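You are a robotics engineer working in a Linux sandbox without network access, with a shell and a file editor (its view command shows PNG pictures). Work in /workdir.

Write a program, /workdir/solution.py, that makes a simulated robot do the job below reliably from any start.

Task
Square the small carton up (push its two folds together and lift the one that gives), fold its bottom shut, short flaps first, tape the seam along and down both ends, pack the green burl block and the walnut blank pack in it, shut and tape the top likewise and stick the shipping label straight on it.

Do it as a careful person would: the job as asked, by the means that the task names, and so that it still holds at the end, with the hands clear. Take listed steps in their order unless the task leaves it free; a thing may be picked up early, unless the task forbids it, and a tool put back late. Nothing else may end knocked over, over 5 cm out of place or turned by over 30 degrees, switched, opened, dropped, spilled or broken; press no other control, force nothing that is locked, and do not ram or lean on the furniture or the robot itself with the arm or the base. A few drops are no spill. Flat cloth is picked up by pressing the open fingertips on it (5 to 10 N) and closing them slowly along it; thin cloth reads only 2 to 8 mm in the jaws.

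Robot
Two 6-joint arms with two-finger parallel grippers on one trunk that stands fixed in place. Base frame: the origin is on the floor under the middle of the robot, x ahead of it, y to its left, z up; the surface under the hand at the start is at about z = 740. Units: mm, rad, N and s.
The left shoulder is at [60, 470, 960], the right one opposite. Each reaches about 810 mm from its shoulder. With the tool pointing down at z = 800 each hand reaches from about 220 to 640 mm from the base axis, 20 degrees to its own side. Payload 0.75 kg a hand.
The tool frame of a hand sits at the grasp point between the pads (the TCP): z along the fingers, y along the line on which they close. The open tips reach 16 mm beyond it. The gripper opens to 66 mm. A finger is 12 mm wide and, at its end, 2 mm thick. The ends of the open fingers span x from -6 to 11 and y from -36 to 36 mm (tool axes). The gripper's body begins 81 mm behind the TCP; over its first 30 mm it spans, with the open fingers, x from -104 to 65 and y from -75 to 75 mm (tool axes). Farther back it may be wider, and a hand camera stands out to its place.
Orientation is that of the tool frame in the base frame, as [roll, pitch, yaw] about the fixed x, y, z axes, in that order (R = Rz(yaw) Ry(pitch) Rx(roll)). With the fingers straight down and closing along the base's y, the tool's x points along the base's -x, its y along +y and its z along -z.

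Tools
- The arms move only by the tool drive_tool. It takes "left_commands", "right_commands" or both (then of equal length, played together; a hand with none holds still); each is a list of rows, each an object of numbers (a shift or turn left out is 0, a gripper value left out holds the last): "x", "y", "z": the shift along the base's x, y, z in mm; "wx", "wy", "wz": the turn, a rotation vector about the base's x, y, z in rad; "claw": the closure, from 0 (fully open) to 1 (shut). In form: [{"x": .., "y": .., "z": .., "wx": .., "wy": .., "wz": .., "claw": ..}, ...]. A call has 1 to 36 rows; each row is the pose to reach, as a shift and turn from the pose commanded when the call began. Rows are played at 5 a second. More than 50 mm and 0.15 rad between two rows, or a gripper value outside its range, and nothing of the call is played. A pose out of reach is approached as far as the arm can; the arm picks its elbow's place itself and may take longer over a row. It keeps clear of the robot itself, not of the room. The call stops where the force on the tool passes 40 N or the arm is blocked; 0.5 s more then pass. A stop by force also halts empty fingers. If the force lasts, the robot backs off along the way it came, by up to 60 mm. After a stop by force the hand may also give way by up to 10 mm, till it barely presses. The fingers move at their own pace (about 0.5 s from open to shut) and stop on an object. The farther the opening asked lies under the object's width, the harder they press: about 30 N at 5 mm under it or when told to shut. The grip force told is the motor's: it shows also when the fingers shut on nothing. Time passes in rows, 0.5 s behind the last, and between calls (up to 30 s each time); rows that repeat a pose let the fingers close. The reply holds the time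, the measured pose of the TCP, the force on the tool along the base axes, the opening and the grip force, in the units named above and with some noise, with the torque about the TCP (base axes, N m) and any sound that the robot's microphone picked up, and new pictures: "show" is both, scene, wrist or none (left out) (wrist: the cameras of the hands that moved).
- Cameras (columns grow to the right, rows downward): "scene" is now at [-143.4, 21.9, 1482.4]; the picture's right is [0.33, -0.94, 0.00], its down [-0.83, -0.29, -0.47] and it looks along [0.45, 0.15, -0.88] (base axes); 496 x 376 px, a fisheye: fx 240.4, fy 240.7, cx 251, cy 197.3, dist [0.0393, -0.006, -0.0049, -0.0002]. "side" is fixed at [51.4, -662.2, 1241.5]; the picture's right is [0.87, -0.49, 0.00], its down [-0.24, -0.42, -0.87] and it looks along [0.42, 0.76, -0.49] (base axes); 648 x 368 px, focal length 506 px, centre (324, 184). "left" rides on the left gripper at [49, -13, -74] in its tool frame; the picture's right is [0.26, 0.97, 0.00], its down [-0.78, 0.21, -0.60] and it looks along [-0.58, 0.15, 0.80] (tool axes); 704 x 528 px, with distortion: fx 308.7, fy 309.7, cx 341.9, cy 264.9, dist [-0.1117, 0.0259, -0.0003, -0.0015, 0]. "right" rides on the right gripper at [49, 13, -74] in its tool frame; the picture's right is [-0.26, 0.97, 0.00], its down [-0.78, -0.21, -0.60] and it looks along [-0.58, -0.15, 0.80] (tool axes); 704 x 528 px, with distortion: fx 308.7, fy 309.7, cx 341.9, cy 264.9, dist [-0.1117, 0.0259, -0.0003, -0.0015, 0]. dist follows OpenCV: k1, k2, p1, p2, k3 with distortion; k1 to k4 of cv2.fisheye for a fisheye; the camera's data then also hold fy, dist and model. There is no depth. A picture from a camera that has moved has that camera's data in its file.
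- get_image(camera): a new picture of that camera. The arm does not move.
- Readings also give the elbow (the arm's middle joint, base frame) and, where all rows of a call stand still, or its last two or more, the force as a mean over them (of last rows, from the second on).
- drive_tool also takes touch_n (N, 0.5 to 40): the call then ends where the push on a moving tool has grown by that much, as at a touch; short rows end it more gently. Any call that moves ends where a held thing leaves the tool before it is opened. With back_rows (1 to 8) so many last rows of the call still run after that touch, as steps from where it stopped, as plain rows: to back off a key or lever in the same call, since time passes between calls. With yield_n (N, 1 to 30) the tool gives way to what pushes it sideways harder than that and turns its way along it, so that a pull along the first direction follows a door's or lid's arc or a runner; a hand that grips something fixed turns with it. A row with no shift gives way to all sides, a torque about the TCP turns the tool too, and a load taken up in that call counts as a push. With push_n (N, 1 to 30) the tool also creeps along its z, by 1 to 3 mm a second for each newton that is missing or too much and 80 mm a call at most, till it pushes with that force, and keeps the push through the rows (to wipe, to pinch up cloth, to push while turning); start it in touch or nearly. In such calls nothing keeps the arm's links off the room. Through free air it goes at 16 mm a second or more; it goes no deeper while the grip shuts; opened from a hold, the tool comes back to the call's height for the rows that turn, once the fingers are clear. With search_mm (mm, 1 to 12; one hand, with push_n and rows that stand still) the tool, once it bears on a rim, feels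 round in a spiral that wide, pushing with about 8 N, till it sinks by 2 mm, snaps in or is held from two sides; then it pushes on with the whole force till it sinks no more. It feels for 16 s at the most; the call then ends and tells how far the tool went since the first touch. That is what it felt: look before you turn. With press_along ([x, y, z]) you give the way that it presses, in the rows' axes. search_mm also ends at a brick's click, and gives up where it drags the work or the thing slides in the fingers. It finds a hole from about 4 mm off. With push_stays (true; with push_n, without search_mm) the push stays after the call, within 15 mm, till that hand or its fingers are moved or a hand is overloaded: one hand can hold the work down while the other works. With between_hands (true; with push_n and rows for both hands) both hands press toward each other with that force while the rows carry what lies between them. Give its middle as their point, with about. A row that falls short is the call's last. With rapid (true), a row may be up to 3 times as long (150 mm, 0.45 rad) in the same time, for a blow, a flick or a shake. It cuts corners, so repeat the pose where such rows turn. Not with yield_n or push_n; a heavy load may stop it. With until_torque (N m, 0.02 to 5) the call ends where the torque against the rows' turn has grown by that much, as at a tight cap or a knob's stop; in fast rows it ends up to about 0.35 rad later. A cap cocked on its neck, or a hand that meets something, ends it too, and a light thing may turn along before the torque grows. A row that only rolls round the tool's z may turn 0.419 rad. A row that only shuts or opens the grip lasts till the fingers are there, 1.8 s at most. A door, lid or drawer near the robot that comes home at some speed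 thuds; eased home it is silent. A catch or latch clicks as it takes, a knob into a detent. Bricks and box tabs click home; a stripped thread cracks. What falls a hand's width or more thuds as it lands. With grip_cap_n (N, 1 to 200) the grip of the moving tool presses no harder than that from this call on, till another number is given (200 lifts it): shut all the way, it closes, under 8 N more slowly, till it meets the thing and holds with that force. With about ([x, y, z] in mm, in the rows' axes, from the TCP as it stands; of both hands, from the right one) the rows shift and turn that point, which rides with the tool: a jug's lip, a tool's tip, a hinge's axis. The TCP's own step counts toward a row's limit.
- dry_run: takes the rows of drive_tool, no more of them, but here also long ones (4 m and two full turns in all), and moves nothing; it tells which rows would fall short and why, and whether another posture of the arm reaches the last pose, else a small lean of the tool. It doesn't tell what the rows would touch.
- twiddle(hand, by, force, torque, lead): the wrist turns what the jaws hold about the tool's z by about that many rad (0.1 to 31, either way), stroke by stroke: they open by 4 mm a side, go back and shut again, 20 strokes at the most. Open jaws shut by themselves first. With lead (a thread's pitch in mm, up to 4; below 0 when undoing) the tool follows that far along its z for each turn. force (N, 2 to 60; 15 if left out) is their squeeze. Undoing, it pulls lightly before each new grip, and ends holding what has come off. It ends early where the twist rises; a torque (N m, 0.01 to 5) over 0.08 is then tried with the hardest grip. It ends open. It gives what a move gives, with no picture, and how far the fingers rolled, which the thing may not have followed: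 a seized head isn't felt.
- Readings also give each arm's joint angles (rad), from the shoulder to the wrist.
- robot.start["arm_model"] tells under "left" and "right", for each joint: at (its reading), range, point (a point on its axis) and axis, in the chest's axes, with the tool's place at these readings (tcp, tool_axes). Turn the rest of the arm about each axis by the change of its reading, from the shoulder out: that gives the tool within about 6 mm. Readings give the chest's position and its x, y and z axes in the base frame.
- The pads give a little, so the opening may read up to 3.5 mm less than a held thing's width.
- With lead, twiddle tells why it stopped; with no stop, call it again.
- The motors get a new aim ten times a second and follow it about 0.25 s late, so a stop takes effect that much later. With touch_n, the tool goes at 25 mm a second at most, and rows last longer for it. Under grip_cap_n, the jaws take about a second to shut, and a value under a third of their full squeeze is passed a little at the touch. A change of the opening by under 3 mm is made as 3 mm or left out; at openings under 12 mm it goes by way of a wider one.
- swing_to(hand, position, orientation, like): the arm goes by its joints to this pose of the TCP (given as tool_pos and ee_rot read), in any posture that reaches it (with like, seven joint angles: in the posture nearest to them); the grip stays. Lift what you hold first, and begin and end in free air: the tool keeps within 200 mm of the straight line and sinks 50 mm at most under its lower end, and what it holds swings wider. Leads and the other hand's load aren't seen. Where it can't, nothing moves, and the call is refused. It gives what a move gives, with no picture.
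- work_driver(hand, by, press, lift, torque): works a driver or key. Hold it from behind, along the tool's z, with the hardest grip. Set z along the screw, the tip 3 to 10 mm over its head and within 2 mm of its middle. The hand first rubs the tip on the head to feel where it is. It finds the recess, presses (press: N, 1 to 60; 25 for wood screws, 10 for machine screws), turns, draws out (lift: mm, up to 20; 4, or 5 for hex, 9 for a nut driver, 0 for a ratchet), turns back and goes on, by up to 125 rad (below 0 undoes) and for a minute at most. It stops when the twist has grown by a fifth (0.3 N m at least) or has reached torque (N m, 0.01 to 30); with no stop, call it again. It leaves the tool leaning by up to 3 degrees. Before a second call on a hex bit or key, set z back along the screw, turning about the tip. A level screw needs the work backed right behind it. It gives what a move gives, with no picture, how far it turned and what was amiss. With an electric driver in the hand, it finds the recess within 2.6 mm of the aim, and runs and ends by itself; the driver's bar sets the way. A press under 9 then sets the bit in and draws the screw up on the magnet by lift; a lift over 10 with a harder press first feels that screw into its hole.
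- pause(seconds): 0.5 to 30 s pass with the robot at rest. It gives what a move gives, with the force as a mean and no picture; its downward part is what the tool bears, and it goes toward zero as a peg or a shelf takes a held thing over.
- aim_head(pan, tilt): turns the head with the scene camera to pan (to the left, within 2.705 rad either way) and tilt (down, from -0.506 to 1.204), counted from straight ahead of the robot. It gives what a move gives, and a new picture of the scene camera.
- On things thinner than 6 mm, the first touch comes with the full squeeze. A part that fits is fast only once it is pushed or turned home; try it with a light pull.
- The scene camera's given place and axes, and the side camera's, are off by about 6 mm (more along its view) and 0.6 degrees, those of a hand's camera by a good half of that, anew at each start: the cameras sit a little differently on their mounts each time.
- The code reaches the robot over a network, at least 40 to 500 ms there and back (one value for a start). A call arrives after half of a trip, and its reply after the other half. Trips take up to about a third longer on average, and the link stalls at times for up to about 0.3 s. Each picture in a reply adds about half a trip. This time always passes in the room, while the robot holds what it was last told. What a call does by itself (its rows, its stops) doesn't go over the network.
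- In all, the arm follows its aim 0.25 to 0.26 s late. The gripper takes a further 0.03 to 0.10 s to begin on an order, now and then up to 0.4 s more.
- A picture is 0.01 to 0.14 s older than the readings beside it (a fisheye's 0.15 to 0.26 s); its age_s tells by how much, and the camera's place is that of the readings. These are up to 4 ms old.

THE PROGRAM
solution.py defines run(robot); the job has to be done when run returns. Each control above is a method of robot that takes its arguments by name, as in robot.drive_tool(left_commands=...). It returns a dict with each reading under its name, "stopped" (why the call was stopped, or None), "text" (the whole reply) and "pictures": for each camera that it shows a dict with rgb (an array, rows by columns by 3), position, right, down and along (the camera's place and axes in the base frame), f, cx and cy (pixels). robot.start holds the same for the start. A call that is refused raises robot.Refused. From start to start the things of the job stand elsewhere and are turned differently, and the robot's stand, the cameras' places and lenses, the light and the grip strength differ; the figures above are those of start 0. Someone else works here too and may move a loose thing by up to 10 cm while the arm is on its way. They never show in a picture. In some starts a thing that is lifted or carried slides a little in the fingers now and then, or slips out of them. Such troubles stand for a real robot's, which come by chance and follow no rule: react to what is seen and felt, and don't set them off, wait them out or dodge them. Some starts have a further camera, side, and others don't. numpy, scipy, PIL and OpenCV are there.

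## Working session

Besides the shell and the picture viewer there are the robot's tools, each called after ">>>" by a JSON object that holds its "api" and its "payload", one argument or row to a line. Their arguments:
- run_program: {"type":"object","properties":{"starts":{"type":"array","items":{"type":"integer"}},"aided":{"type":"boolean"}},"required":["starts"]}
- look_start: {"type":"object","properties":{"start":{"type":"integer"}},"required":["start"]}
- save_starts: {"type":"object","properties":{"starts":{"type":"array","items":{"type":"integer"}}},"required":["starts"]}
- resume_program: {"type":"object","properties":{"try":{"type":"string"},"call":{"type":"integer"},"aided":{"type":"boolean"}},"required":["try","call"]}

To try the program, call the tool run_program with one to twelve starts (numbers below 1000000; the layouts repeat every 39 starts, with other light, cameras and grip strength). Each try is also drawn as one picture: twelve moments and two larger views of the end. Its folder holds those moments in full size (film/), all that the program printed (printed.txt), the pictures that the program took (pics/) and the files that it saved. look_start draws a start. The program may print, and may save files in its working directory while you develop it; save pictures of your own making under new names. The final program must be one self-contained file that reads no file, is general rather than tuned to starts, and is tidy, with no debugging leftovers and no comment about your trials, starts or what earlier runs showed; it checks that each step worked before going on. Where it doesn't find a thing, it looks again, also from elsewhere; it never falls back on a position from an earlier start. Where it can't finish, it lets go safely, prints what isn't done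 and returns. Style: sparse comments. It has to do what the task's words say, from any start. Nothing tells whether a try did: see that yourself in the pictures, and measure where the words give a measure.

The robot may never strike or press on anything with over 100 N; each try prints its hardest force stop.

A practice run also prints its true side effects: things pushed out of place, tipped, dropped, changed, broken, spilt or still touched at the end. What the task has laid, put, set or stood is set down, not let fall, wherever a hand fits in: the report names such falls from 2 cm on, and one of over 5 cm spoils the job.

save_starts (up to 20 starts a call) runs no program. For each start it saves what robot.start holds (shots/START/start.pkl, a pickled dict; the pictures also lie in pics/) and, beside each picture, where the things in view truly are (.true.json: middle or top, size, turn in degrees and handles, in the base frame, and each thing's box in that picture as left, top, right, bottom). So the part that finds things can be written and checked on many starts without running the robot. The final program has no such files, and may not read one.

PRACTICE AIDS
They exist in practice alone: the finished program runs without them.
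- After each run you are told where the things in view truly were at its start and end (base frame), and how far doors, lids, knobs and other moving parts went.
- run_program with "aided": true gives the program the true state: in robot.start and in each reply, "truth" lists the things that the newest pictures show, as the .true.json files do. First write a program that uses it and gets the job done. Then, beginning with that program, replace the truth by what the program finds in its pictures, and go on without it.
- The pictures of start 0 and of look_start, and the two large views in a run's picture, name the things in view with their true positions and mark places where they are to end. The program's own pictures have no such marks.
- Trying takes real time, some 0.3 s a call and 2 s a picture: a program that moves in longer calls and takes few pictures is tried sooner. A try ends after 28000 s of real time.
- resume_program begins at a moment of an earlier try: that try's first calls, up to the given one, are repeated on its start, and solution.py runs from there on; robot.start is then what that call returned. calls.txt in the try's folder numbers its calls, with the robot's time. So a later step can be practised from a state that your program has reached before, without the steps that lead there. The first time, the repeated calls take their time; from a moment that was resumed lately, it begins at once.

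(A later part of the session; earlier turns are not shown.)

```bash
cd /workdir && ls && wc -l src/*.py && cat mk.sh && cat src/b_robot.py
```

```text
__pycache__
an1.py
an2.py
an3.py
an4.py
boards.pkl
cal_cmd.pkl
cal_free.pkl
cal_load.pkl
crop.py
ed.py
ex
k1.py
last.sh
lay.py
layouts.pkl
lg.py
lib.py
lt.py
mf.sh
mk.sh
mock.py
mock_extra.py
mockall.sh
mont.py
o.sh
p.sh
pics
plib.py
q1.py
q2.py
q20.py
q21.py
q22.py
q23.py
q24.py
q25.py
q26.py
q27.py
q28.py
q3.py
q30.py
q31.py
q32.py
q33.py
q34.py
q4.py
q40.py
q41.py
q42.py
q43.py
q44.py
q45.py
q46.py
q47.py
q48.py
q49.py
q5.py
q50.py
q51.py
q52.py
q53.py
q54.py
q55.py
q56.py
q57.py
q58.py
q6.py
q60.py
q61.py
q62.py
q63.py
q64.py
q65.py
q66.py
q67.py
q68.py
q69.py
q7.py
q70.py
q71.py
q72.py
q73.py
q74.py
q75.py
q76.py
q77.py
q78.py
q79.py
q8.py
q80.py
q9.py
r1.py
r2.py
r3.py
rl.py
rt.py
runs
s.sh
sees.py
shots
solution.py
src
src_ctx10a
src_ctx11a
src_ctx12a
src_ctx13a
src_ctx14a
src_ctx15a
src_ctx16a
src_ctx16b
src_ctx17a
src_ctx17b
src_ctx6
src_run082
start0
sum.sh
t1.py
t2.py
t3.py
t4.py
t5.py
t6.py
t7.py
t8.py
t9.py
tab.py
tab2.py
tp.py
v
   219 src/a_core.py
   272 src/b_robot.py
    66 src/c_carton.py
   159 src/d1_fit.py
   388 src/d2_eyes.py
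   119 src/dev.py
   687 src/e_moves.py
   566 src/f_job.py
  2476 total
#!/bin/bash
# mk.sh final | mk.sh SNAPS LAST [RUN STEP] [extra.py via $EX]
cd /workdir; S="src/a_core.py src/b_robot.py src/c_carton.py src/d1_fit.py src/d2_eyes.py src/e_moves.py src/f_job.py"
if [ "$1" = final ]; then cat $S | grep -Ev '^\s*(note|state|[a-z]?snap)\(' > solution.py
else R=None; [ -n "$3" ] && R="'$(ls -d /workdir/runs/$3*)/state_$4.pkl'"
 (cat $S src/dev.py $EX; echo "SNAPS, LAST, RESUME = $1, $2, $R") > solution.py; fi
python3 -m py_compile solution.py


STIFFNESS = vec(90, 207, 225, 75, 140, 18)
SAG = vec(0, 10, 10.5, 0, 0, 0) / 1000
PLAY = vec(4.5, 6.5, 7, 5, 3.5, 4) / 1000
NO_FORCE = np.zeros(3)
CLUTTER = 815.0
HULL = np.array([(0, s * y, z, r) for s in (1, -1) for y, z, r in ((33, 8, 9), (40, -35, 16), (60, -96, 20), (20, -96, 25))]
                + [(50, 0, -78, 20), (-82, 0, -115, 28), (-40, 0, -125, 20), (0, 0, -140, 35), (0, 0, -195, 40)], float)


def row(base, T, claw):
    d = T[:3, 3] - base[:3, 3]
    w = rotvec(T[:3, :3] @ base[:3, :3].T)
    out = dict(zip(("x", "y", "z", "wx", "wy", "wz"), map(float, (*d, *w))))
    if claw is not None:
        out["claw"] = float(claw)
    return out


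def along_path(poses, p):
    """The pose on a path that lies nearest to the point p."""
    best = []
    for A, B in zip(poses, poses[1:]):
        d = B[:3, 3] - A[:3, 3]
        best.append(blend(A, B, np.clip((p - A[:3, 3]) @ d / max(d @ d, 1e-9), 0, 1)))
    return min(best, key=lambda T: np.linalg.norm(T[:3, 3] - p))


class Arm:
    """goal is where the tool is meant to be; cmd is what the soft joints are told so that it gets there."""

    def __init__(self, rig, side):
        self.rig, self.side = rig, side
        self.effort, self.trend, self.lost = NO_FORCE, np.zeros(6), True
        self.carry()
        self.cmd, self.goal = self.felt_command(), self.read

    def carry(self, weight=0.0, middle=(0, 0, 0), point=(0, 0, 0), balls=()):
        """What the hand holds: its weight, its middle, the point where efforts act and balls round it (tool frame)."""
        self.weight, self.points = weight, np.array([middle, point], float)
        self.hull = np.vstack([HULL, *balls])

    def joints_at(self, raw):
        rough = np.delete(np.array(self.rig.last[self.side + "_joint angles"], float), 2)
        q = nearest(self.side, raw, rough, AS_READ)
        return rough if q is None else q

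    def balls(self, q):
        T, elbow, wrist = forward(self.side, q, True)
        arm = [wrist + s * (elbow - wrist) for s in (0.2, 0.4, 0.6)]
        return np.vstack([apply(T, self.hull[:, :3]), arm]), np.append(self.hull[:, 3], [35] * 3)

    @property
    def raw(self):
        r = self.rig.last
        return pose(r[self.side + "_tool_pos"], Rotation.from_euler("xyz", r[self.side + "_ee_rot"]).as_matrix())

    @property
    def q(self):
        return self.joints_at(self.raw)

    @property
    def read(self):
        return forward(self.side, self.q)

    @property
    def opening(self):
        return self.rig.last[self.side + "_finger_gap"]

    @property
    def force(self):
        return np.array(self.rig.last[self.side + "_contact_force"], float)

    @property
    def moment(self):
        return np.array(self.rig.last[self.side + "_moment"], float) * 1000

    def away(self, *shifts):
        """Poses at these shifts from the goal, cut short where the arm doesn't reach so far."""
        def reached(T):
            q = nearest(self.side, T, self.q)
            return q is not None and margin(q) > 0

        cuts = ((1, 1, 1), (0.5, 0.5, 1), (0, 0, 1), (0, 0, 0.6), (0, 0, 0.3))
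        return [next(filter(reached, (shifted(self.goal, np.multiply(d, cut)) for cut in cuts)), self.goal) for d in shifts]

    def command(self, q, effort, trend):
        loads, torque = np.array([Z * self.weight, effort]), 0
        if loads.any():
            p = apply(forward(self.side, q), self.points)
            torque = vec(*(np.sum((apply(forward(self.side, q + d), self.points) - p) * loads) * 10 for d in np.eye(6) * 1e-4))
        return forward(self.side, q - SAG + PLAY * trend + torque / STIFFNESS, error=AS_READ)

    def felt_command(self):
        return self.command(self.q, -self.force - Z * self.weight, 0)

    def gave_up(self, cmd):
        """After lagging far behind, the robot drops its command; the motors' force tells whether it has."""
        felt, told = (self.felt_command() - self.raw)[:3, 3], (cmd - self.raw)[:3, 3]
        return math.hypot(*told[:2]) > 18 and felt[:2] @ told[:2] < 0.35 * told[:2] @ told[:2]

    def commands(self, steps):
        q, out = nearest(self.side, self.goal, self.q), []
        q = self.q if q is None else q
        for T, effort in steps:
            new = nearest(self.side, T, q)
            if new is None or margin(new) < -0.05:
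                raise Failed(f"the {self.side} hand can't reach {T[:3, 3].round()}")
            self.trend, q = np.clip(self.trend + (new - q) / 0.004, -1, 1), new
            out.append(self.command(q, effort, self.trend))
        return out


class Rig:
    def __init__(self, robot):
        self.robot, self.last = robot, robot.start
        errors.update(left=AS_READ, right=AS_READ)
        self.left, self.right = Arm(self, "left"), Arm(self, "right")
        self.obstacles = {}

    def call(self, name, **args):
        try:
            reply = getattr(self.robot, name)(**args)
        except self.robot.Refused as why:
            raise Failed(f"{name} was refused: {why}")
        if "left_tool_pos" in reply:
            self.last = reply
        return reply

    def play(self, commands, gaps, **options):
        """Send lists of commanded poses of equal length; returns why it was stopped, or None."""
        arms = list(commands)
        rows = {a: [] for a in arms}
        for i in range(len(commands[arms[0]])):
            at = {a: rows[a][-1] if rows[a] else a.cmd for a in arms}
            n = max(1, *(math.ceil(max(d / 49, w / 0.147)) for d, w in (gap(at[a], commands[a][i]) for a in arms)))
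            for a in arms:
                rows[a] += [blend(at[a], commands[a][i], (k + 1) / n) for k in range(n)]
        total = len(rows[arms[0]])
        size = math.ceil(total / math.ceil(total / 36))
        claws = {a: 1 - g / 66 for a, g in gaps.items() if g is not None}
        lists = {a.side + "_commands": [row(a.cmd, T, claws.get(a)) for T in rows[a][:size]] for a in arms}
        reply = self.call("drive_tool", **lists, **options)
        stop = reply["stopped"] or ""
        for a in arms:
            played = [a.cmd] + rows[a][:size]
            short = any(key.startswith(a.side + " hand") and "reach" in key for key in reply)
            if "row's line" in stop:
                a.cmd, a.lost = along_path(played, a.raw[:3, 3]), True
            elif stop or short or a.gave_up(played[-1]):
                a.cmd, a.lost = a.felt_command(), True
            else:
                a.cmd = played[-1]
        if stop and "row's line" not in stop:
            for a in {self.left, self.right} - set(arms):
                told, a.cmd, a.lost = a.cmd, a.felt_command(), True
                if a.effort.any() and a.side + " hand" not in stop:
                    self.play({a: [told]}, {})
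        if "left the tool" in stop:
            for a in arms:
                if a.weight and a.opening < 12:
                    a.carry()
                    return f"the {a.side} hand lost what it held"
            size, stop = int(re.search(r"\d+", stop)[0]), ""
        if stop or size == total:
            return stop
        return self.play({a: rows[a][size:] for a in arms}, gaps, **options)

    def drive(self, paths, gaps={}, efforts={}, speed=150.0, spin=0.6, hold=0, **options):
        """Take the tools through lists of poses while they exert forces (one for all poses, or one for each).

        Returns whether it ended at a touch that was asked for."""
        arms = list(paths)
        steps = {a: [] for a in arms}
        at = {a: (a.goal, a.effort) for a in arms}
        for i in range(len(paths[arms[0]])):
            to = {a: (paths[a][i], np.broadcast_to(efforts.get(a, NO_FORCE), (len(paths[a]), 3))[i]) for a in arms}
            n = 1
            for a in arms:
                d, w = gap(at[a][0], to[a][0])
                ramp = np.linalg.norm(to[a][1] - at[a][1]) / 4
                n = max(n, math.ceil(max(d / min(speed / 5, 40), w / min(spin / 5, 0.125), ramp) - 1e-6))
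            for a in arms:
                steps[a] += [(blend(at[a][0], to[a][0], s), at[a][1] + s * (to[a][1] - at[a][1])) for s in np.arange(1, n + 1) / n]
            at = to
        commands = {a: a.commands(steps[a] + steps[a][-1:] * hold) for a in arms}
        stop = self.play(commands, gaps, **options)
        for a in arms:
            a.goal, a.effort = (a.read, NO_FORCE) if stop else at[a]
        if stop and "as much as was asked" not in stop:
            raise Failed(stop)
        return bool(stop)

    def go(self, arm, *poses, opening=None, effort=NO_FORCE, **options):
        return self.drive({arm: list(poses) or [arm.goal]}, {arm: opening}, {arm: effort}, **options)

    def trim(self, arm, z):
        """Bring the tool to this height as closely as the joints' friction allows."""
        for _ in range(3):
            miss = z - arm.read[2, 3]
            if abs(miss) > 0.9:
                self.go(arm, shifted(arm.goal, miss * Z))

    def seat(self, goals, effort, short=6.0):
        """Go to these poses and press there, wherever the surface turns out to be; returns the shifts from the poses."""
        way = unit(effort)
        depths = {a: -short for a in goals}
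        for _ in range(6):
            self.drive({a: [shifted(T, depths[a] * way)] for a, T in goals.items()}, efforts={a: effort for a in goals}, speed=50)
            slacks = {a: (apply(a.read, a.points[1]) - apply(a.goal, a.points[1])) @ way for a in goals}
            note('     slack', *('%.1f+%.1f F %s' % (depths[a], slacks[a], I(a.force)) for a in goals))
            if max(map(abs, slacks.values())) < 1.5:
                break
            depths = {a: depths[a] + np.clip(slacks[a], -8, 8) for a in goals}
        return [a.goal[:3, 3] - T[:3, 3] for a, T in goals.items()]

    def room(self, arm, q, others):
        """The distances of an arm from the things on the table, from each obstacle and from other balls."""
        p, r = arm.balls(q)
        out = [p[:, 2] - CLUTTER] + [outside(p, *box) for box in self.obstacles.values()]
        out += [(np.linalg.norm(p[:, None] - c, axis=2) - s).min(1) for c, s in others]
        return (np.array(out) - r).min(1)

    def route(self, arm, start, end, others):
        """Joints from start to end; the hand rises and draws in at either end as far as it must to pass clear."""
        legs = []
        for q in (start, end):
            T = forward(arm.side, q)
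            home = unit((shoulder(arm.side) + 150 * X - T[:3, 3]) * (1, 1, 0))
            steps = ((0, 0), (50, 0), (40, 70), (110, 60), (110, 160), (190, 160))
            ways = [follow(arm.side, [T, shifted(T, up * Z + min(up, back) / 3 * home), shifted(T, up * Z + back * home)], q) for up, back in steps]
            legs.append([w if k else w[:1] for k, w in enumerate(ways) if w is not None and (k == 0 or min(map(margin, w)) > 0)])
        wanted = np.minimum(np.minimum(self.room(arm, start, others), self.room(arm, end, others)) - 3, 25)
        best = (-np.inf, None)
        for _, i, j in sorted((i + j, i, j) for i in range(len(legs[0])) for j in range(len(legs[1]))):
            out, back = legs[0][i], legs[1][j][::-1]
            n = math.ceil(np.abs(back[0] - out[-1]).max() / 0.12) + 1
            way = np.vstack([out, np.linspace(out[-1], back[0], n + 1)[1:-1], back])
            best = max(best, (min((self.room(arm, q, others) - wanted).min() for q in way), way), key=lambda b: b[0])
            if best[0] >= 0:
                break
        return best[1]

    def travel(self, targets, gaps={}):
        """Go to poses in free air, or to given joint angles."""
        starts = {a: nearest(a.side, a.goal, a.q) for a in (self.left, self.right)}
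        ends = {**starts, **{a: T if np.ndim(T) == 1 else posture(a.side, T) for a, T in targets.items()}}
        ways = {a: self.route(a, starts[a], ends[a], [b.balls(q[b]) for q in (starts, ends) for b in q if b is not a]) for a in targets}
        n = max(len(w) for w in ways.values())
        paths = {a: [forward(a.side, w[min(i, len(w) - 1)]) for i in range(1, n)] for a, w in ways.items()}
        self.drive(paths, gaps, speed=200.0)
        for a in targets:
            if a.lost or gap(a.read, a.goal)[0] > 16:
                self.swing(a, a.goal)

    def swing(self, arm, T, like=None):
        q = nearest(arm.side, T, arm.q if like is None else like)
        if q is None:
            raise Failed(f"the {arm.side} hand can't reach {T[:3, 3].round()}")
        arm.trend = np.clip((q - arm.q) / 0.004, -1, 1)
        cmd = arm.command(q, NO_FORCE, arm.trend)
        reply = self.call("swing_to", hand=arm.side, position=[float(a) for a in cmd[:3, 3]],
                          orientation=[float(a) for a in Rotation.from_matrix(cmd[:3, :3]).as_euler("xyz")],
                          like=[float(a) for a in np.insert(q, 2, 0)])
        arm.effort, arm.lost = NO_FORCE, bool(reply["stopped"])
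        arm.cmd, arm.goal = (arm.felt_command(), arm.read) if arm.lost else (cmd, T)
        if arm.lost:
            raise Failed(reply["stopped"])

    def picture(self, name):
        return self.robot.get_image(camera=name)["pictures"][name]
```

```bash
cd /workdir && cat src/e_moves.py
```

```text
GROUND = pose((0, 0, TABLE - 50)), vec(2000, 2000, 50)
STAND = pose(PLATFORM.mean(0) - 50 * Z), (PLATFORM[2] - PLATFORM[0]) / 2 + (18, 0, 60)


def tilted(side, tilt, turn=0):
    """Fingers leaning in from the arm's own side. Turn 0 closes along y, 90 has the camera outside, -90 inside."""
    s = SIGN[side]
    return rot(X, s * tilt) @ rot(Z, s * turn) @ DOWN


def leaning(toward, tilt, camera=-X):
    """Tool axes with the wrist leaning by tilt toward a level direction."""
    return aim(-(Z * math.cos(math.radians(tilt)) + unit(toward) * math.sin(math.radians(tilt))), camera)


def tip(p, R, offset=(0, 0, 16)):
    return pose(np.asarray(p, float) - R @ np.asarray(offset, float), R)


def clearance(path, boxes, parts=HULL[HULL[:, 2] < -70]):
    """How far these parts of the hand (its body, if none are named) stay from the boxes."""
    p = np.array([apply(T, parts[:, :3]) for T in path])
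    p = np.linspace(p[:-1], p[1:], 9)
    return min(((outside(p, *box) - parts[:, 3]).min() for box in boxes), default=99.0)


def best(choices, score, enough=0.2):
    """The first choice that scores well enough, or else the least bad one."""
    tried = []
    for choice in choices:
        tried.append((score(choice), choice))
        if tried[-1][0] >= enough:
            break
    return max(tried, key=lambda t: t[0])[1]


def comfort(paths, boxes=()):
    """How well hands can follow their paths; below zero, they strain or graze something."""
    return min(min(e + 9 * min(e, 0), clearance(path, boxes) / 60) for side, path in paths.items() for e in ease(side, path)[:1])


def easiest(side, paths, boxes=()):
    return best(paths, lambda path: comfort({side: path}, boxes))


def rest(rig, *arms):
    rig.travel({a: pose((245, -490 * SIGN[a.side], 1115), DOWN) for a in arms or (rig.left, rig.right)})


def approach(rig, paths, opening):
    paths = {a: paths[a.side] for a in (rig.left, rig.right)}
    rig.travel({a: posture(a.side, *p) for a, p in paths.items()}, {a: opening for a in paths})
    return paths


BLOCK_WIDTH, HANDLE_WIDTH, FLAP_WIDTH = (17, 50, "the block"), (15, 32, "the tape gun"), (0.8, 12, "the flap")


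def check_grip(arm, low, high, what):
    if not low < arm.opening < high:
        arm.carry()
        raise Failed(f"{what} isn't in the hand")


def grasp(rig, arm, T, *width, opening=None):
    rig.go(arm, T, opening=opening, speed=50)
    rig.go(arm, opening=0, hold=4, grip_cap_n=200)
    check_grip(arm, *width)


GAZES = {"left": ((25, 90), (35, 45), (30, 0), (45, -45), (62, -90)), "right": ((15, 90), (20, 0), (45, 0), (45, -90), (70, -90))}


def gazes(side, p, boxes):
    """Poses, with the wrist bent in many ways, in which a hand's camera looks at the point p."""
    home = unit((shoulder(side) - p) * (1, 1, 0))
    aims = [p + back * home + up * Z for up in (0, 35) for back in (0, 40, 80)]
    paths = [easiest(side, ([tip(q, tilted(side, *angles), (-62, 0, 237))] * 2 for q in aims), boxes) for angles in GAZES[side]]
    return [path[0] for path in paths if comfort({side: path}, boxes) > 0]


ON_FLAT = [(x, y, 9) for x in (0, -35, 35, -70, -100) for y in (65, 90, 35)], ((0, -170, 12), (-40, -170, 12))
ON_SHUT = ((-60, 45, CARD), (0, 55, CARD)), ((60, -45, CARD), (0, -55, CARD))


def drag_paths(C, D, places, boxes, over):
    way = [shifted(C, over * Z), shifted(C, 12 * Z)] + [blend(C, D, s) for s in np.linspace(0, 1, 6)]

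    def choices(side, points, tilts):
        home = (shoulder(side) - way[4][:3, 3]) * (1, 1, 0)
        for tilt, place, turn, s in product(tilts, points, (0, -15, 15, 30), (1, -1)):
            toward = rot(Z, turn) @ home
            yield [tip(apply(W, place), leaning(toward, tilt, s * toward)) for W in way]

    return {"left": easiest("left", choices("left", places[0], (28, 36, 43)), boxes), "right": easiest("right", choices("right", places[1], (20, 32)), boxes)}


def press_along(rig, paths, over=60):
    rig.drive({a: p[1:2] for a, p in paths.items()}, dict.fromkeys(paths, 14))
    shifts = rig.seat({a: p[2] for a, p in paths.items()}, -9 * Z)
    pull = unit(sum(p[-1] - p[2] for p in paths.values())[:3, 3] + 1e-6) * 4 - 9 * Z
    rig.drive({a: [shifted(T, d) for T in paths[a][3:]] for a, d in zip(paths, shifts)}, efforts={a: pull for a in paths}, speed=80)
    rig.drive({a: a.away(0, (over - 30) * Z, over * Z) for a in paths})


def drag(rig, C, D, places, boxes, over=60):
    """Slide the carton from the pose C toward D under the fingertips of both hands; returns where it should then be."""
    plans = ((W, drag_paths(C, W, places, boxes, over)) for W in (D, blend(C, D, 0.5)))
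    D, paths = best(plans, lambda plan: comfort(plan[1], boxes), 0.03)
    press_along(rig, approach(rig, paths, 14), over)
    rest(rig)
    return D


def fold_at(deg):
    """The right fold in the flat carton's frame when the walls stand at deg, and the way from it to the left fold."""
    a = math.radians(deg)
    p = vec(0, -LONG / 2 - SHORT * math.cos(a), CARD + SHORT * math.sin(a))
    return p, unit(vec(0, LONG / 2, CARD) - p)


def left_stop(C, y, z, tilt=49, side=1):
    return C @ tip((0, y, z), tilted("left", tilt, 90 * side), (-3.5 * side, 0, 16))


def crack_open(rig, C, height):
    """Push the folds together and lift the right one. It gives only if it is pushed a little above the table."""
    L, R = rig.left, rig.right
    ey, edges = C[:3, 1], {L: vec(3.5, 0, 16), R: vec(-3.5, 0, 16)}

    def left(y, z):
        return left_stop(C, y, z, 26, -1)

    def right(y, z, angle=0):
        return C @ tip((0, y, z), tilted("right", 17 * (1 - angle / 55), 90), edges[R])

    def places():
        return [apply(inv(C), apply(a.read, edges[a])) for a in (L, R)]

    rig.travel({L: left(124, 70), R: right(-277, 70)}, {L: 13, R: 13})
    rig.drive({L: [left(124, 14)], R: [right(-277, 14)]})
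    for a in (L, R):
        rig.go(a, shifted(a.goal, -28 * Z), touch_n=4)
    l, r = places()
    level = right(-274, r[2] + height)
    rig.drive({L: [L.goal], R: [level]}, efforts={L: -12 * Z})
    for push in (12, 24):
        rig.go(R, shifted(R.goal, push * ey), speed=30)
        rig.trim(R, level[2, 3])
    (_, l[1], _), r = places()
    stop = left(*l[1:])
    angles, forces = (2, 5.5, 5.5, 8, 14, 22, 32, 42, 50), (14, 14, 33, 33, 28, 22, 20, 18, 18)
    arc = [right(*(r + fold_at(t)[0] - fold_at(2)[0])[1:], max(t - 6, 0)) for t in angles]
    rig.drive({L: [stop] * 9, R: arc}, speed=35,
              efforts={L: [-f * ey - 14 * Z for f in forces], R: [f * C[:3, :3] @ fold_at(t)[1] for t, f in zip(angles, forces)]})
    snap(rig, 'arc')
    rig.drive({L: [stop] * 3, R: arc[6:3:-1]}, speed=80, efforts={L: [-f * ey - 10 * Z for f in (10, 6, 3)], R: [f * ey for f in (10, 6, 0)]})
    rig.drive({L: [shifted(stop, 15 * ey + 10 * Z), left(150, 70)], R: [shifted(arc[4], -35 * ey), shifted(arc[4], 60 * Z - 55 * ey)]})
    rest(rig)


def fork(C, deg, width=40, back=0):
    """The right hand with a finger on either side of the raised fold."""
    tilt = np.interp(deg, (95, 140), (40, 22))
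    t, a = math.radians(tilt), math.radians(max(deg, 90 - tilt))
    upper = fold_at(deg)[0] + vec(0, width * (math.cos(t) + math.sin(t) / math.tan(a)) - 3, CARD)
    return C @ tip(upper, tilted("right", tilt), (0, width / 2, 16 + back))


def raise_walls(rig, C, angle):
    """Push the raised fold up against the left hand's stop, then pin the carton down and take that hand away."""
    L, R = rig.left, rig.right
    ey, angle = C[:3, 1], max(angle - 4, 10)
    rig.travel({L: left_stop(C, 140, 70), R: shifted(fork(C, angle, back=60), -20 * ey)}, {L: 40, R: 40})
    rig.go(L, left_stop(C, 126, 18))
    rig.go(L, shifted(L.goal, -28 * Z), touch_n=4)
    rig.drive({L: [L.goal], R: [shifted(fork(C, angle, back=angle / 10), -20 * ey)]}, efforts={L: -12 * Z}, speed=60)
    C, stop = shifted(C, 10 * ey + 5 * Z), L.goal
    angles = angle + (97 - angle) * vec(0, 0.07, 0.18, 0.38, 0.6, 0.8, 1)
    forces = [6, 12, 13, 14, 14, 13, 12]
    rig.drive({L: [stop] * 7, R: [fork(C, t) for t in angles]}, speed=70,
              efforts={L: [-0.6 * f * ey - 12 * Z for f in forces], R: [f * C[:3, :3] @ fold_at(t)[1] for t, f in zip(angles, forces)]})
    snap(rig, 'raised')
    for _ in range(7):
        rig.go(R, fork(C, 99), effort=4 * ey - 20 * Z, speed=50)
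        if R.force[2] > 22:
            break
        C = shifted(C, -2.5 * Z)
    snap(rig, 'pinned')
    rig.go(L, *L.away(0, 10 * ey + 12 * Z, 40 * ey + 75 * Z, 190 * ey + 170 * Z))
    snap(rig, 'alone')
    if R.force[2] < 8:
        raise Failed("the carton slid away")
    return C


def overbend(rig, C, seconds):
    """The creases spring back, so the walls are pressed over as far as they go."""
    R, ey = rig.right, C[:3, 1]
    rig.drive({R: [fork(C, t) for t in (107, 116, 125)]}, efforts={R: [4 * ey - f * Z for f in (18, 14, 10)]}, speed=60)
    for angle in np.arange(127.5, 153, 2.5):
        rig.go(R, fork(C, angle), effort=R.effort)
        if R.force[2] > 18:
            break
    rig.call("pause", seconds=seconds)
    snap(rig, 'over %d' % angle)
    rig.go(R, *[fork(C, t) for t in np.linspace(angle, 80, 6)[1:]], fork(C, 80, back=60), speed=80)


def tumble_paths(start, end, width, top, angles, tilts, aside=0):
    """Both hands' ways, and the directions that they squeeze in."""
    way = [(blend(start, end, s) @ pose(R=rot(Y, np.interp(s, (0, 1), angles))), np.interp(s, (0, 1), tilts)) for s in np.linspace(0, 1, 9)]
    way = way[:1] + [(shifted(W, (top - W[2, 3]) * Z), t) for W, t in way] + [(shifted(way[-1][0], -3 * Z), tilts[1])]
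    paths = {a: [W @ tip((aside, -s * width / 2, 0), tilted(a, t, 90)) for W, t in way] for a, s in SIGN.items()}
    inward = {a: np.array([s * W[:3, 1] for W, t in way]) for a, s in SIGN.items()}
    return {a: [shifted(p[0], -d * inward[a][0] + up * Z) for d, up in ((28, 85), (20, 10))] + p for a, p in paths.items()}, inward


def tumble(rig, *plan, squeeze=16):
    """Squeeze the carton between both hands and tip it over about y.

    It goes between two level frames, near which the fingertips hold it; at an angle of 0 the hands lie flat."""
    L, R = rig.left, rig.right
    paths, inward = tumble_paths(*plan)
    paths, inward = approach(rig, paths, 50), {a: inward[a.side] for a in (L, R)}
    rig.drive({a: p[1:2] for a, p in paths.items()})
    rig.drive({a: p[2:3] for a, p in paths.items()}, speed=50)
    rig.drive({a: p[2:3] for a, p in paths.items()}, efforts={a: squeeze * f[0] for a, f in inward.items()})
    state(rig, 'squeezed')
    efforts = {a: squeeze * inward[a] + lift * Z for a, lift in ((L, 5), (R, 1))}
    rig.drive({a: p[3:4] for a, p in paths.items()}, efforts={a: f[1] for a, f in efforts.items()}, speed=120)
    snap(rig, 'up')
    if gap(L.read, R.read)[0] < gap(L.goal, R.goal)[0] - 12:
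        raise Failed("the carton slipped")
    rig.drive({a: p[4:-1] for a, p in paths.items()}, efforts={a: f[2:-1] for a, f in efforts.items()}, speed=120)
    snap(rig, 'turned')
    rig.drive({a: p[-1:] for a, p in paths.items()}, efforts={a: squeeze * f[-1] for a, f in inward.items()}, speed=50)
    rig.drive({a: a.away(0, -25 * f[-1] + 8 * Z, -70 * f[-1] + 130 * Z) for a, f in inward.items()})


def on_flap(B, out, deg, r, off=0.0):
    """A point on the outer face of the flap that looks out along this axis of the rim B, when it is folded in by deg."""
    b = math.radians(deg)
    hinge = out * SHORT / 2 if out[1] else out * LONG / 2 - Z * CARD
    up, face = Z * math.cos(b) - out * math.sin(b), out * math.cos(b) + Z * math.sin(b)
    return apply(B, hinge + up * r + face * CARD + out * off)


def sliding(A, B):
    return [shifted(blend(A, B, s), 14 * Z) for s in np.linspace(0, 1, 7)] + [B]


def flap_grip(stations, angle):
    """The right hand's path for taking the long flap on the -y side and leading the rim through these frames."""
    hinge = pose((0, -SHORT / 2 - CARD / 2, 0), rot(X, -angle))
    way = stations[:1] + [W for A, B in zip(stations, stations[1:]) for W in sliding(A, B)]
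    grips = [hinge @ pose(52 * Z, rot(Z, turn) @ DOWN @ rot(Y, slant)) for slant in (0, -20, 20) for turn in (0, 180)]
    return easiest("right", ([way[0] @ G @ pose(-60 * Z)] + [W @ G for W in way] + [way[-1] @ G @ pose(-60 * Z)] for G in grips))


def take_flap(rig, stations, angle):
    """Returns the tool's pose in the frame of the rim."""
    R, path = rig.right, flap_grip(stations, angle)
    rig.travel({R: posture("right", *path)}, {R: 60})
    rig.go(R, path[1], speed=100)
    rig.go(R, opening=0, hold=6, grip_cap_n=20)
    state(rig, 'flap')
    check_grip(R, *FLAP_WIDTH)
    return inv(stations[0]) @ path[1]


def slide(rig, G, B):
    R = rig.right
    rig.go(R, *[W @ G for W in sliding(R.goal @ inv(G), B)], speed=100)
    check_grip(R, *FLAP_WIDTH)


def release_flap(rig):
    R = rig.right
    rig.go(R, opening=50, hold=3)
    rig.go(R, R.goal @ pose(-65 * Z))


def flap_paths(B, left, steps, width, pad=1, slants=(0, 15, -15, 28, -28), shift=0):
    """Both hands' ways for pushing two opposite flaps with the outer (1) or the inner (-1) finger's pad.

    A step holds the flap's angle, the radius of the touch, a distance off the flap and the tool's tilt."""
    paths = {}
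    for side, out in (("left", left), ("right", -left)):
        way, choices = B[:3, :3] @ out, []
        camera = np.cross(Z, way)
        camera *= np.sign(camera @ (shoulder(side) - B[:3, 3]))
        for slant in slants:
            for c in (camera, -camera):
                axes = [leaning(way, step[3], c) @ rot(Y, -slant) for step in steps]
                finger = vec(0, np.sign(axes[0][:, 1] @ way) * pad * width / 2, 16)
                choices.append([tip(on_flap(B, out, *step[:3]) - c * shift, A, finger) for step, A in zip(steps, axes)])
        paths[side] = easiest(side, choices)
    return paths


def spread_paths(B):
    steps = [(0, 115, -16, 25), (0, 56, -16, 25)] + [(5 - t, 56, 0, 25 + t / 10) for t in (10, 30, 55, 80)] + [(-30, 58, 0, 28), (-15, 125, 0, 25)]
    return flap_paths(B, Y, steps, 44, -1)


def short_paths(B):
    steps = ((0, 94, 17, 24), (0, 56, 17, 24), (0, 56, 0, 24), (25, 56, 0, 24), (50, 54, 0, 24), (75, 50, 0, 24),
             (100, 46, 0, 24), (125, 48, 0, 18), (145, 50, 0, 12), (160, 50, 0, 10), (125, 48, 0, 18), (95, 48, 0, 24), (20, 70, 0, 24), (-10, 95, 0, 24))
    return flap_paths(B, -X, steps, 36, slants=(10, 15), shift=9)


def long_paths(B, flare):
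    steps = [(-flare, 110, 15, 28), (-flare, 56, 15, 28)] + [(t, 56, 0, 28) for t in np.linspace(-flare, 0, 3)]
    return flap_paths(B, Y, steps + [(25, 56, 0, 30), (50, 52, 0, 36), (72, 46, 0, 42), (92, 40, 0, 44)], 30)


def spread_flaps(rig, B):
    paths = approach(rig, spread_paths(B), 44)
    rig.drive({a: p[1:-2] for a, p in paths.items()}, speed=80, hold=5)
    rig.drive({a: p[-2:] for a, p in paths.items()})


def fold_short_flaps(rig, B, seconds):
    """The flaps are held far down inside until their creases have set."""
    paths = approach(rig, short_paths(B), 36)
< truncated lines 329-333 >
...econds)
    snap(rig, 'short140')
    rig.drive({a: p[10:] for a, p in paths.items()})


def fold_long_flaps(rig, B, flare):
    paths = approach(rig, long_paths(B, flare), 30)
    rig.drive({a: p[1:-1] for a, p in paths.items()}, speed=80)
    rig.seat({a: p[-1] for a, p in paths.items()}, -12 * Z)
    snap(rig, 'long90')


def straddling(B):
    toward = B[:3, :3] @ rot(Z, -20) @ -X
    axes = leaning(toward, 28, toward)
    finger = vec(0, 35 * np.sign(axes[:, 1] @ B[:3, 1]), 16)
    steps = ((30, 50, 40), (35, 50, 5), (55, 47, 0), (75, 44, 0), (90, 42, 0))
    return [tip(on_flap(B, Y, *step) - 56 * B[:3, 0], axes, finger) for step in steps]


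def straddle(rig, B):
    """Hold both long flaps down with the left hand; the right one lets go."""
    L, R, way = rig.left, rig.right, straddling(B)
    rig.go(L, *L.away(0, 35 * Z + 20 * B[:3, 1], 85 * Z + 25 * B[:3, 1]))
    rig.travel({L: posture("left", *way)}, {L: 66})
    rig.go(L, *way[1:-1], speed=60)
    rig.seat({L: way[-1]}, -16 * Z)
    rig.go(R, *R.away(0, 30 * Z, 90 * Z - 110 * B[:3, 1]))


LIFTING, DRAWING = ((28, -30), (19, -30)), ((28, 30), (19, 0), (0, 30), (28, 45), (-19, -40), (10, 48), (42, 48), (55, 50))


def block_grip(lean=28, along=-30):
    """The hand leans along the block, which it takes off its middle so that the camera fits into the carton."""
    return pose((along, 0, 24), leaning(X, lean, X))


def at_block(A, boxes, tried=(), holds=LIFTING):
    """The hand's way down to a block and up again. A grip that has been tried gives way to any other that will do."""
    def score(path):
        tries = sum(np.less(gap(path[1], G), (8, 0.08)).all() for G in tried)
        return min(comfort({"left": path}, boxes), 0.2 + clearance(path, boxes, HULL) / 60, 0.2 / 2 ** tries)

    grips = (A @ placed(0, 0, 0, turn) @ block_grip(*hold) for hold in holds for turn in (0, 180))
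    return best(([G @ pose(-125 * Z), G, shifted(G, 110 * Z - 20 * X)] for G in grips), score)


def draw_block(rig, path, shift):
    L = rig.left
    grasp(rig, L, path[1], *BLOCK_WIDTH)
    rig.go(L, *(shifted(path[1], d) for d in (6 * Z, shift + 6 * Z, shift)), speed=60)
    rig.go(L, opening=62, hold=2)
    rig.go(L, shifted(path[0], shift))


def packing(B, floor):
    """The way over the left flap and down into the middle of the carton, with the block across the seam."""
    G = pose(vec(*B[:2, 3], floor), B[:3, :3] @ rot(Z, 90)) @ block_grip()
    top, left = (B[2, 3] + FLAP + 15 - floor) * Z, B[:3, 1]
    return [shifted(G, d) for d in (top + 120 * left, top + 15 * left, top - 60 * Z, 15 * Z, -2 * Z)]


def take_block(rig, path):
    L = rig.left
    grasp(rig, L, path[1], *BLOCK_WIDTH)
    L.carry(1.5, balls=[(*apply(inv(block_grip()), (x, 0, 15)), 28) for x in (-45, 0, 45)])
    rig.go(L, path[2])
    hsnap(rig, 'lifted')
    check_grip(L, *BLOCK_WIDTH)


def put_block(rig, path):
    L = rig.left
    rig.travel({L: posture("left", *path)})
    check_grip(L, *BLOCK_WIDTH)
    rig.go(L, *path[1:-1], speed=75)
    rig.go(L, path[-1], speed=40)
    state(rig, 'down')
    if (L.read - L.goal)[2, 3] > 26:
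        raise Failed("the block is caught on something")
    L.carry()
    rig.go(L, opening=62, hold=2)
    rig.go(L, *path[-2::-1])


GUN_BALLS = np.array([(39, 8, 29, 60), (125, -38, 29, 36), (-135, -17, 29, 20), (-95, -17, 29, 20), (-40, -12, 29, 35)], float)
GUN_GRIP = pose((-38, -17, 33), rot(Y, -45) @ rot(Z, 180) @ DOWN)


def upright(A):
    return abs(A[2, 2]) < 0.5


def turnings(A, B):
    """Ways of sliding the gun from A to B by its handle."""
    turn, root = (heading(B) - heading(A) + 180) % 360 - 180, -40 if A[2, 2] > 0.5 else -90
    for lean, roll, by in product((0, -35, 30), (0, 180), (turn, turn - math.copysign(360, turn))):
        a, b = (pose(apply(T, (root - 20 * (lean > 0), -17, 29)) + 4 * Z, rot(Z, heading(T)) @ rot(Y, lean) @ rot(Z, roll) @ DOWN) for T in (A, B))
        way = [pose(a[:3, 3] + s * (b - a)[:3, 3] + 5 * Z, rot(Z, s * by) @ a[:3, :3]) for s in np.linspace(0, 1, 7)]
        yield [shifted(a, 95 * Z), a, *way, b, shifted(b, 80 * Z)]


def rollings(A):
    """Ways of sliding a fallen gun into the open and of rolling it over there: from its wrong side up, or from upright down."""
    rest = inv(placed(*apply(A, 29 * Z)[:2], TABLE, heading(A))) @ A
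    edge, angle = np.sign(rest[1, 2]) * vec(-29, 48) if upright(A) else (-62, 80)
    for yaw in (-30, 150, 0, 180, 30, -150):
        W = placed(490, -480, TABLE, yaw) @ pose(60 * X)
        for *way, b, _ in turnings(A, W @ rest):
            roll = [W @ pose(edge * Y, rot(X, deg)) @ pose(-edge * Y) @ inv(W) @ b for deg in np.linspace(0, angle, 8)]
            yield [*way, *roll, roll[-1] @ pose(-70 * Z)]


def pullings(A, B):
    """Ways of drawing a gun whose handle is out of reach toward B under the fingertips. An upright one is drawn sideways and tips over."""
    top = apply(A, ROLL) + (54 - 29 * abs(A[2, 2])) * Z
    home, step = ((p - top) * (1, 1, 0) for p in (shoulder("right"), B[:3, 3]))
    step = 120 * A[:3, 2] * np.sign(A[:3, 2] @ step - 130) if upright(A) else step * min(1, 160 / np.linalg.norm(step))
    for tilt, turn in product((15, 28, 38, 45), (0, 180, 90, -90)):
        axes = leaning(home, tilt, rot(Z, turn) @ home)
        yield [tip(top + d, axes) for d in (70 * Z, 14 * Z, 0, step)]


def gun_move(A, B, carton, by_handle):
    """What to do next with a gun at A that is to lie at B, and the hand's path for it."""
    boxes = [GROUND, STAND, carton]
    own = [(A @ pose(ROLL), vec(48, 48, 29)), (A @ pose((115, -43, 29)), vec(38, 18, 29))] if upright(A) else []

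    def score(way):
        swept = clearance([T @ inv(way[1]) @ A for T in way[1:-1]], [carton], GUN_BALLS) - min(clearance([A, A], [carton], GUN_BALLS), 0)
        return min(comfort({"right": way}, boxes), clearance(way[:2], own) / 60, 0.2 * math.exp(swept / 30))

    way = best(turnings(A, B) if A[2, 2] > 0.5 else rollings(A), score)
    return (turn_gun, way) if by_handle and score(way) > 0 else (pull_gun, easiest("right", pullings(A, B), boxes))


def pull_gun(rig, way):
    press_along(rig, {rig.right: way})


def turn_gun(rig, way):
    R = rig.right
    grasp(rig, R, way[1], 15, 42, "the tape gun")
    rig.go(R, *way[2:-1], effort=2 * Z, speed=120)
    rig.go(R, opening=60, hold=2)
    rig.go(R, way[-1])


def raising(A, G=GUN_GRIP):
    """The hand's way from the lying gun to the hanging one. The nose stays on the table while it would else sink in the jaws."""
    nose, way = apply(A, (150, -17, 0)), []
    for deg in np.linspace(0, 90, 10):
        W = pose(nose, rot(A[:3, 1], deg)) @ pose(-nose) @ A @ G
        way.append(shifted(W, ((A @ G)[:3, 3] - W[:3, 3]) * (0.7, 0.7, 0) + Z * max(deg - 55, 0) * 1.5))
    return [shifted(way[0], 80 * Z), *way, shifted(way[-1], 70 * Z)]


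def parking(view, A, C):
    """A place on the bare table for the gun that now lies at A, clear of the work on the carton at C."""
    bare = ((like(view.image, WOOD, 0.12) > 0.4) & (view.hidden == 0)).astype(np.float32)
    rim = np.vstack([ring(ball[:2], ball[3] + 12) for ball in GUN_BALLS])
    right = min(C[1, 3] - 275, -385)
    zones = [(placed(C[0, 3], 0, TABLE, 0), vec(135, -right, 99)), (C, vec(45, 320, 99))]

    def score(B):
        p = on(B, rim)
        own = outside(p, A @ pose((20, -10, 0)), vec(190, 110, 99)) < 0
        taken = np.mean(np.where(own, 0, 1 - view.sample(bare, view.project(p[None]))[0]))
        room = min(0.2 - 3 * taken, *(0.2 + outside(p, *zone).min() / 200 for zone in zones), 0.2 + (p[:, 0].min() - C[0, 3] + 110) / 200)
        return room if room < 0 else min(room, ease("right", raising(B))[0], ease("right", next(turnings(A, B)))[0])

    spots = [(x, y, yaw) for x in range(390, 601, 30) for y in range(-690, -419, 30) for yaw in range(-155, -94, 15)]
    spots.sort(key=lambda s: np.linalg.norm((vec(*s) - (450, -560, -125)) * (1, 1, 3)))
    return best((placed(x, y, TABLE, yaw) for x, y, yaw in spots), score, 0.17)


def hold_gun(arm, G):
    arm.carry(5, *apply(inv(G), [(20, 0, 29), ROLLER]), np.column_stack([apply(inv(G), GUN_BALLS[:, :3]), GUN_BALLS[:, 3]]))


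def take_gun(rig, way):
    R = rig.right
    grasp(rig, R, way[1], *HANDLE_WIDTH, opening=58)
    R.carry(3)
    rig.go(R, *way[2:8], speed=100)
    hold_gun(R, GUN_GRIP)
    rig.go(R, *way[8:])
    check_grip(R, *HANDLE_WIDTH)


def put_gun(rig, A, G):
    R, way = rig.right, raising(A, G)
    rig.travel({R: way[-1]})
    rig.go(R, *way[-2:7:-1])
    R.carry(3)
    rig.go(R, *way[7:0:-1], speed=100)
    R.carry()
    rig.go(R, shifted(way[1], -2 * Z))
    rig.go(R, opening=50, hold=2)
    rig.go(R, way[0])


def gun_at(B, x, z, lean, y=0.0):
    """The gun's pose with its roller at x, y, z over the shut carton and its handle leaning toward the far end."""
    axes = rot(Y, lean) @ np.column_stack([-Z, X, -Y])
    return B @ pose(vec(x, y, z + CARD) - axes @ ROLLER, axes)


def taping(B, G=GUN_GRIP):
    return [gun_at(B, *p) @ G for p in ((110, 40, 10), (150, 15, 12), (152, -55, 12), (0, 12, 10), (-130, 8, -60), (-126, -58, -60), (-170, -45, -20))]


def press_roller(rig, way, force):
    """Bring the roller against a wall. The wrist's torque tells its load better than the arm's force does."""
    R, total, effort = rig.right, np.zeros(3), NO_FORCE
    lever = np.cross(R.goal[:3, :3] @ R.points[1], -way)
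    free = R.moment
    for _ in range(14):
        load = (R.moment - free) @ lever / (lever @ lever)
        note('     load %.1f at %.1f' % (load, total @ way))
        if effort.any() and abs(load - force) < 0.5:
            break
        if load > 1.6 and not effort.any():
            step, effort = -load / 0.35, way * force
        else:
            step = np.clip((force - load) / 0.35, -6, 6) if effort.any() else 5
        total += step * way
        rig.go(R, shifted(R.goal, step * way), effort=effort, speed=30)
    else:
        raise Failed("the roller didn't meet the carton")
    return total


def tape_seam(rig, B, G, sight):
    """Roll up the far wall, along the seam and down the near wall, and cut.

    G is the tool's pose on the gun; sight tells where the gun is seen, if it is."""
    L, R = rig.left, rig.right
    ex, ey = B[:3, 0], B[:3, 1]

    def at(x, z, lean):
        return gun_at(B, x, z, lean) @ G

    def correct():
        nonlocal G
        T = sight(R.goal @ inv(G))
        G = G if T is None else inv(T) @ R.goal

    def seat(x, z, lean, effort):
        nonlocal G
        rig.seat({R: at(x, z, lean)}, effort, short=1)
        G = inv(gun_at(B, x, z, lean)) @ R.goal

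    rig.go(R, at(146, 18, 12), at(150, -20, 12), at(148, -58, 12), at(138, -58, 12), speed=100)
    wall = 138 + press_roller(rig, -ex, 5.2) @ ex
    gsnap(rig, 'pressed')
    rig.go(R, at(wall, -22, 12), effort=R.effort, speed=30)
    correct()
    rig.drive({R: [at(wall, -4, 12), at(wall - 2, 14, 12), at(wall - 9, 28, 12)]}, efforts={R: [-5.2 * ex, -4 * ex, -2 * ex]}, speed=30)
    gsnap(rig, 'edge')
    correct()
    rig.go(R, at(min(wall - 9, 102), 26, 12), effort=R.effort)
    seat(97, 12, 10, -7 * Z)
    gsnap(rig, 'on top')
    rig.go(R, at(10, 12, 10), effort=-7 * Z - 2 * ex, speed=50)
    correct()
    seat(5, 12, 10, -7 * Z)
    gsnap(rig, 'half')
    side = tip(apply(B, (0, 58, CARD)), tilted("left", 42, -90))
    rig.go(L, *L.away(0, 25 * Z + 10 * Y - 15 * ex))
    rig.go(L, shifted(side, 40 * Z + 25 * Y - 50 * ex), shifted(side, 15 * Z), opening=40, speed=100)
    rig.seat({L: side}, -14 * Z)
    rig.go(R, at(-80, 12, 6), effort=-7 * Z - 2 * ex, speed=50)
    seat(-85, 12, 5, -7 * Z)
    gsnap(rig, 'near end')
    rig.drive({R: [at(-97, 12, -4), at(-108, 12, -26), at(-122, 10, -50), at(-136, 4, -60)]}, speed=30,
              efforts={R: [-7 * Z - 2 * ex] * 2 + [-4 * Z - 2 * ex, -2 * Z]})
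    rig.go(R, at(-132, -12, -60), speed=30)
    seat(-126, -12, -60, 7.5 * ex)
    gsnap(rig, 'seated')
    rig.go(R, at(-126, -60, -60), effort=R.effort, speed=25)
    gsnap(rig, 'near wall')
    rig.go(R, at(-127, -56, -42), at(-135, -46, -24), effort=R.effort, speed=30, spin=0.4)
    rig.go(R, at(-168, -40, -20), speed=40)
    rig.go(R, at(-180, 45, -20), gun_at(B, -150, 70, 0, -120) @ G)
    rig.go(L, *L.away(0, 40 * Z, 110 * ey + 110 * Z))


def behind(B):
    """A pose in which the right hand's camera looks back at the carton's far end."""
    poses = (B @ pose((110, 0, 0), rot(Z, turn)) @ pose((45, 0, 70), rot(Z, 180) @ DOWN) for turn in (-25, -45, 0, -60))
    return best(poses, lambda T: ease("right", [T])[0])


PINCH = vec(-40, 0, 0)


def label_paths(A, P, feeder, carton):
    """The left hand's comfort, and its ways for drawing the label off the feeder at A and for laying it down at P, free end first."""
    def ways(turn, pitch):
        # The hand turns within the plane of its pads, or else they would twist the label.
        G = tip(PINCH, rot(Y, pitch) @ rot(Z, turn) @ aim(X, Y))
        back, reach = unit(G[:3, 2] * (-1, -1, 0)), LABEL[0] / 2 - PINCH[0]
        take = [A @ shifted(G, d) for d in (70 * back + 50 * Z, 35 * back + 14 * Z, 5 * Z, 25 * Z - 15 * X, 75 * Z - 50 * X, 130 * Z - 70 * X)]
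        lay = [P @ shifted(G, reach * ((1 - math.cos(a)) * X + math.sin(a) * Z) + up * Z)
               for a, up in zip(np.radians(pitch * vec(1, 1, 0.66, 0.33, 0)), (60, 8, 2, 2, 2))]
        lay += [P @ shifted(G, d) for d in (9 * Z + 4 * back, 12 * Z + 45 * back, 70 * Z + 70 * back)]
        return min(clearance(take, [carton], HULL) / 100, *(comfort({"left": path}, [*feeder, carton]) for path in (take, lay))), take, lay

    return best((ways(turn, pitch) for pitch in (32, 40, 48) for turn in (0, 15, -15, -30)), lambda ways: ways[0], 0.12)


def take_label(rig, path):
    L = rig.left
    rig.travel({L: posture("left", *path)}, {L: 42})
    rig.go(L, *path[1:3], speed=60)
    lsnap(rig, 'at label')
    rig.go(L, opening=0, hold=5, grip_cap_n=200)
    lsnap(rig, 'pinched')
    rig.go(L, *path[3:], speed=60)
    L.carry(0.01, balls=[(0, 0, z, 40) for z in (50, 90)])
    lsnap(rig, 'lifted')


def thumb(P, x, z=0.0):
    """The right hand's fingertips side by side on the label."""
    toward = P[:3, :3] @ rot(Z, -35) @ X
    return tip(apply(P, (x, 0, z)), aim(-Z * 0.97 + toward * -0.26, -P[:3, 0]))


def lay_label(rig, path, P):
    L, R = rig.left, rig.right
    rig.travel({L: posture("left", *path)})
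    lsnap(rig, 'over')
    rig.go(L, *path[1:5], speed=40)
    lsnap(rig, 'laid')
    L.carry()
    rig.travel({R: thumb(P, 42, 70)}, {R: 44})
    rig.go(R, thumb(P, 42, 16))
    rig.seat({R: thumb(P, 42)}, -10 * Z)
    lsnap(rig, 'pinned')
    rig.go(L, path[5], opening=14, hold=3)
    rig.go(L, path[6], speed=40)
    rig.go(L, path[7])
    lsnap(rig, 'let go')
    rest(rig, L)


def press_label(rig, P):
    R = rig.right
    for x in (14, -14, -44):
        rig.go(R, R.goal, shifted(R.goal, 16 * Z), thumb(P, x, 16))
        rig.seat({R: thumb(P, x)}, -10 * Z, short=3)
    rig.go(R, *R.away(0, 60 * Z))
```

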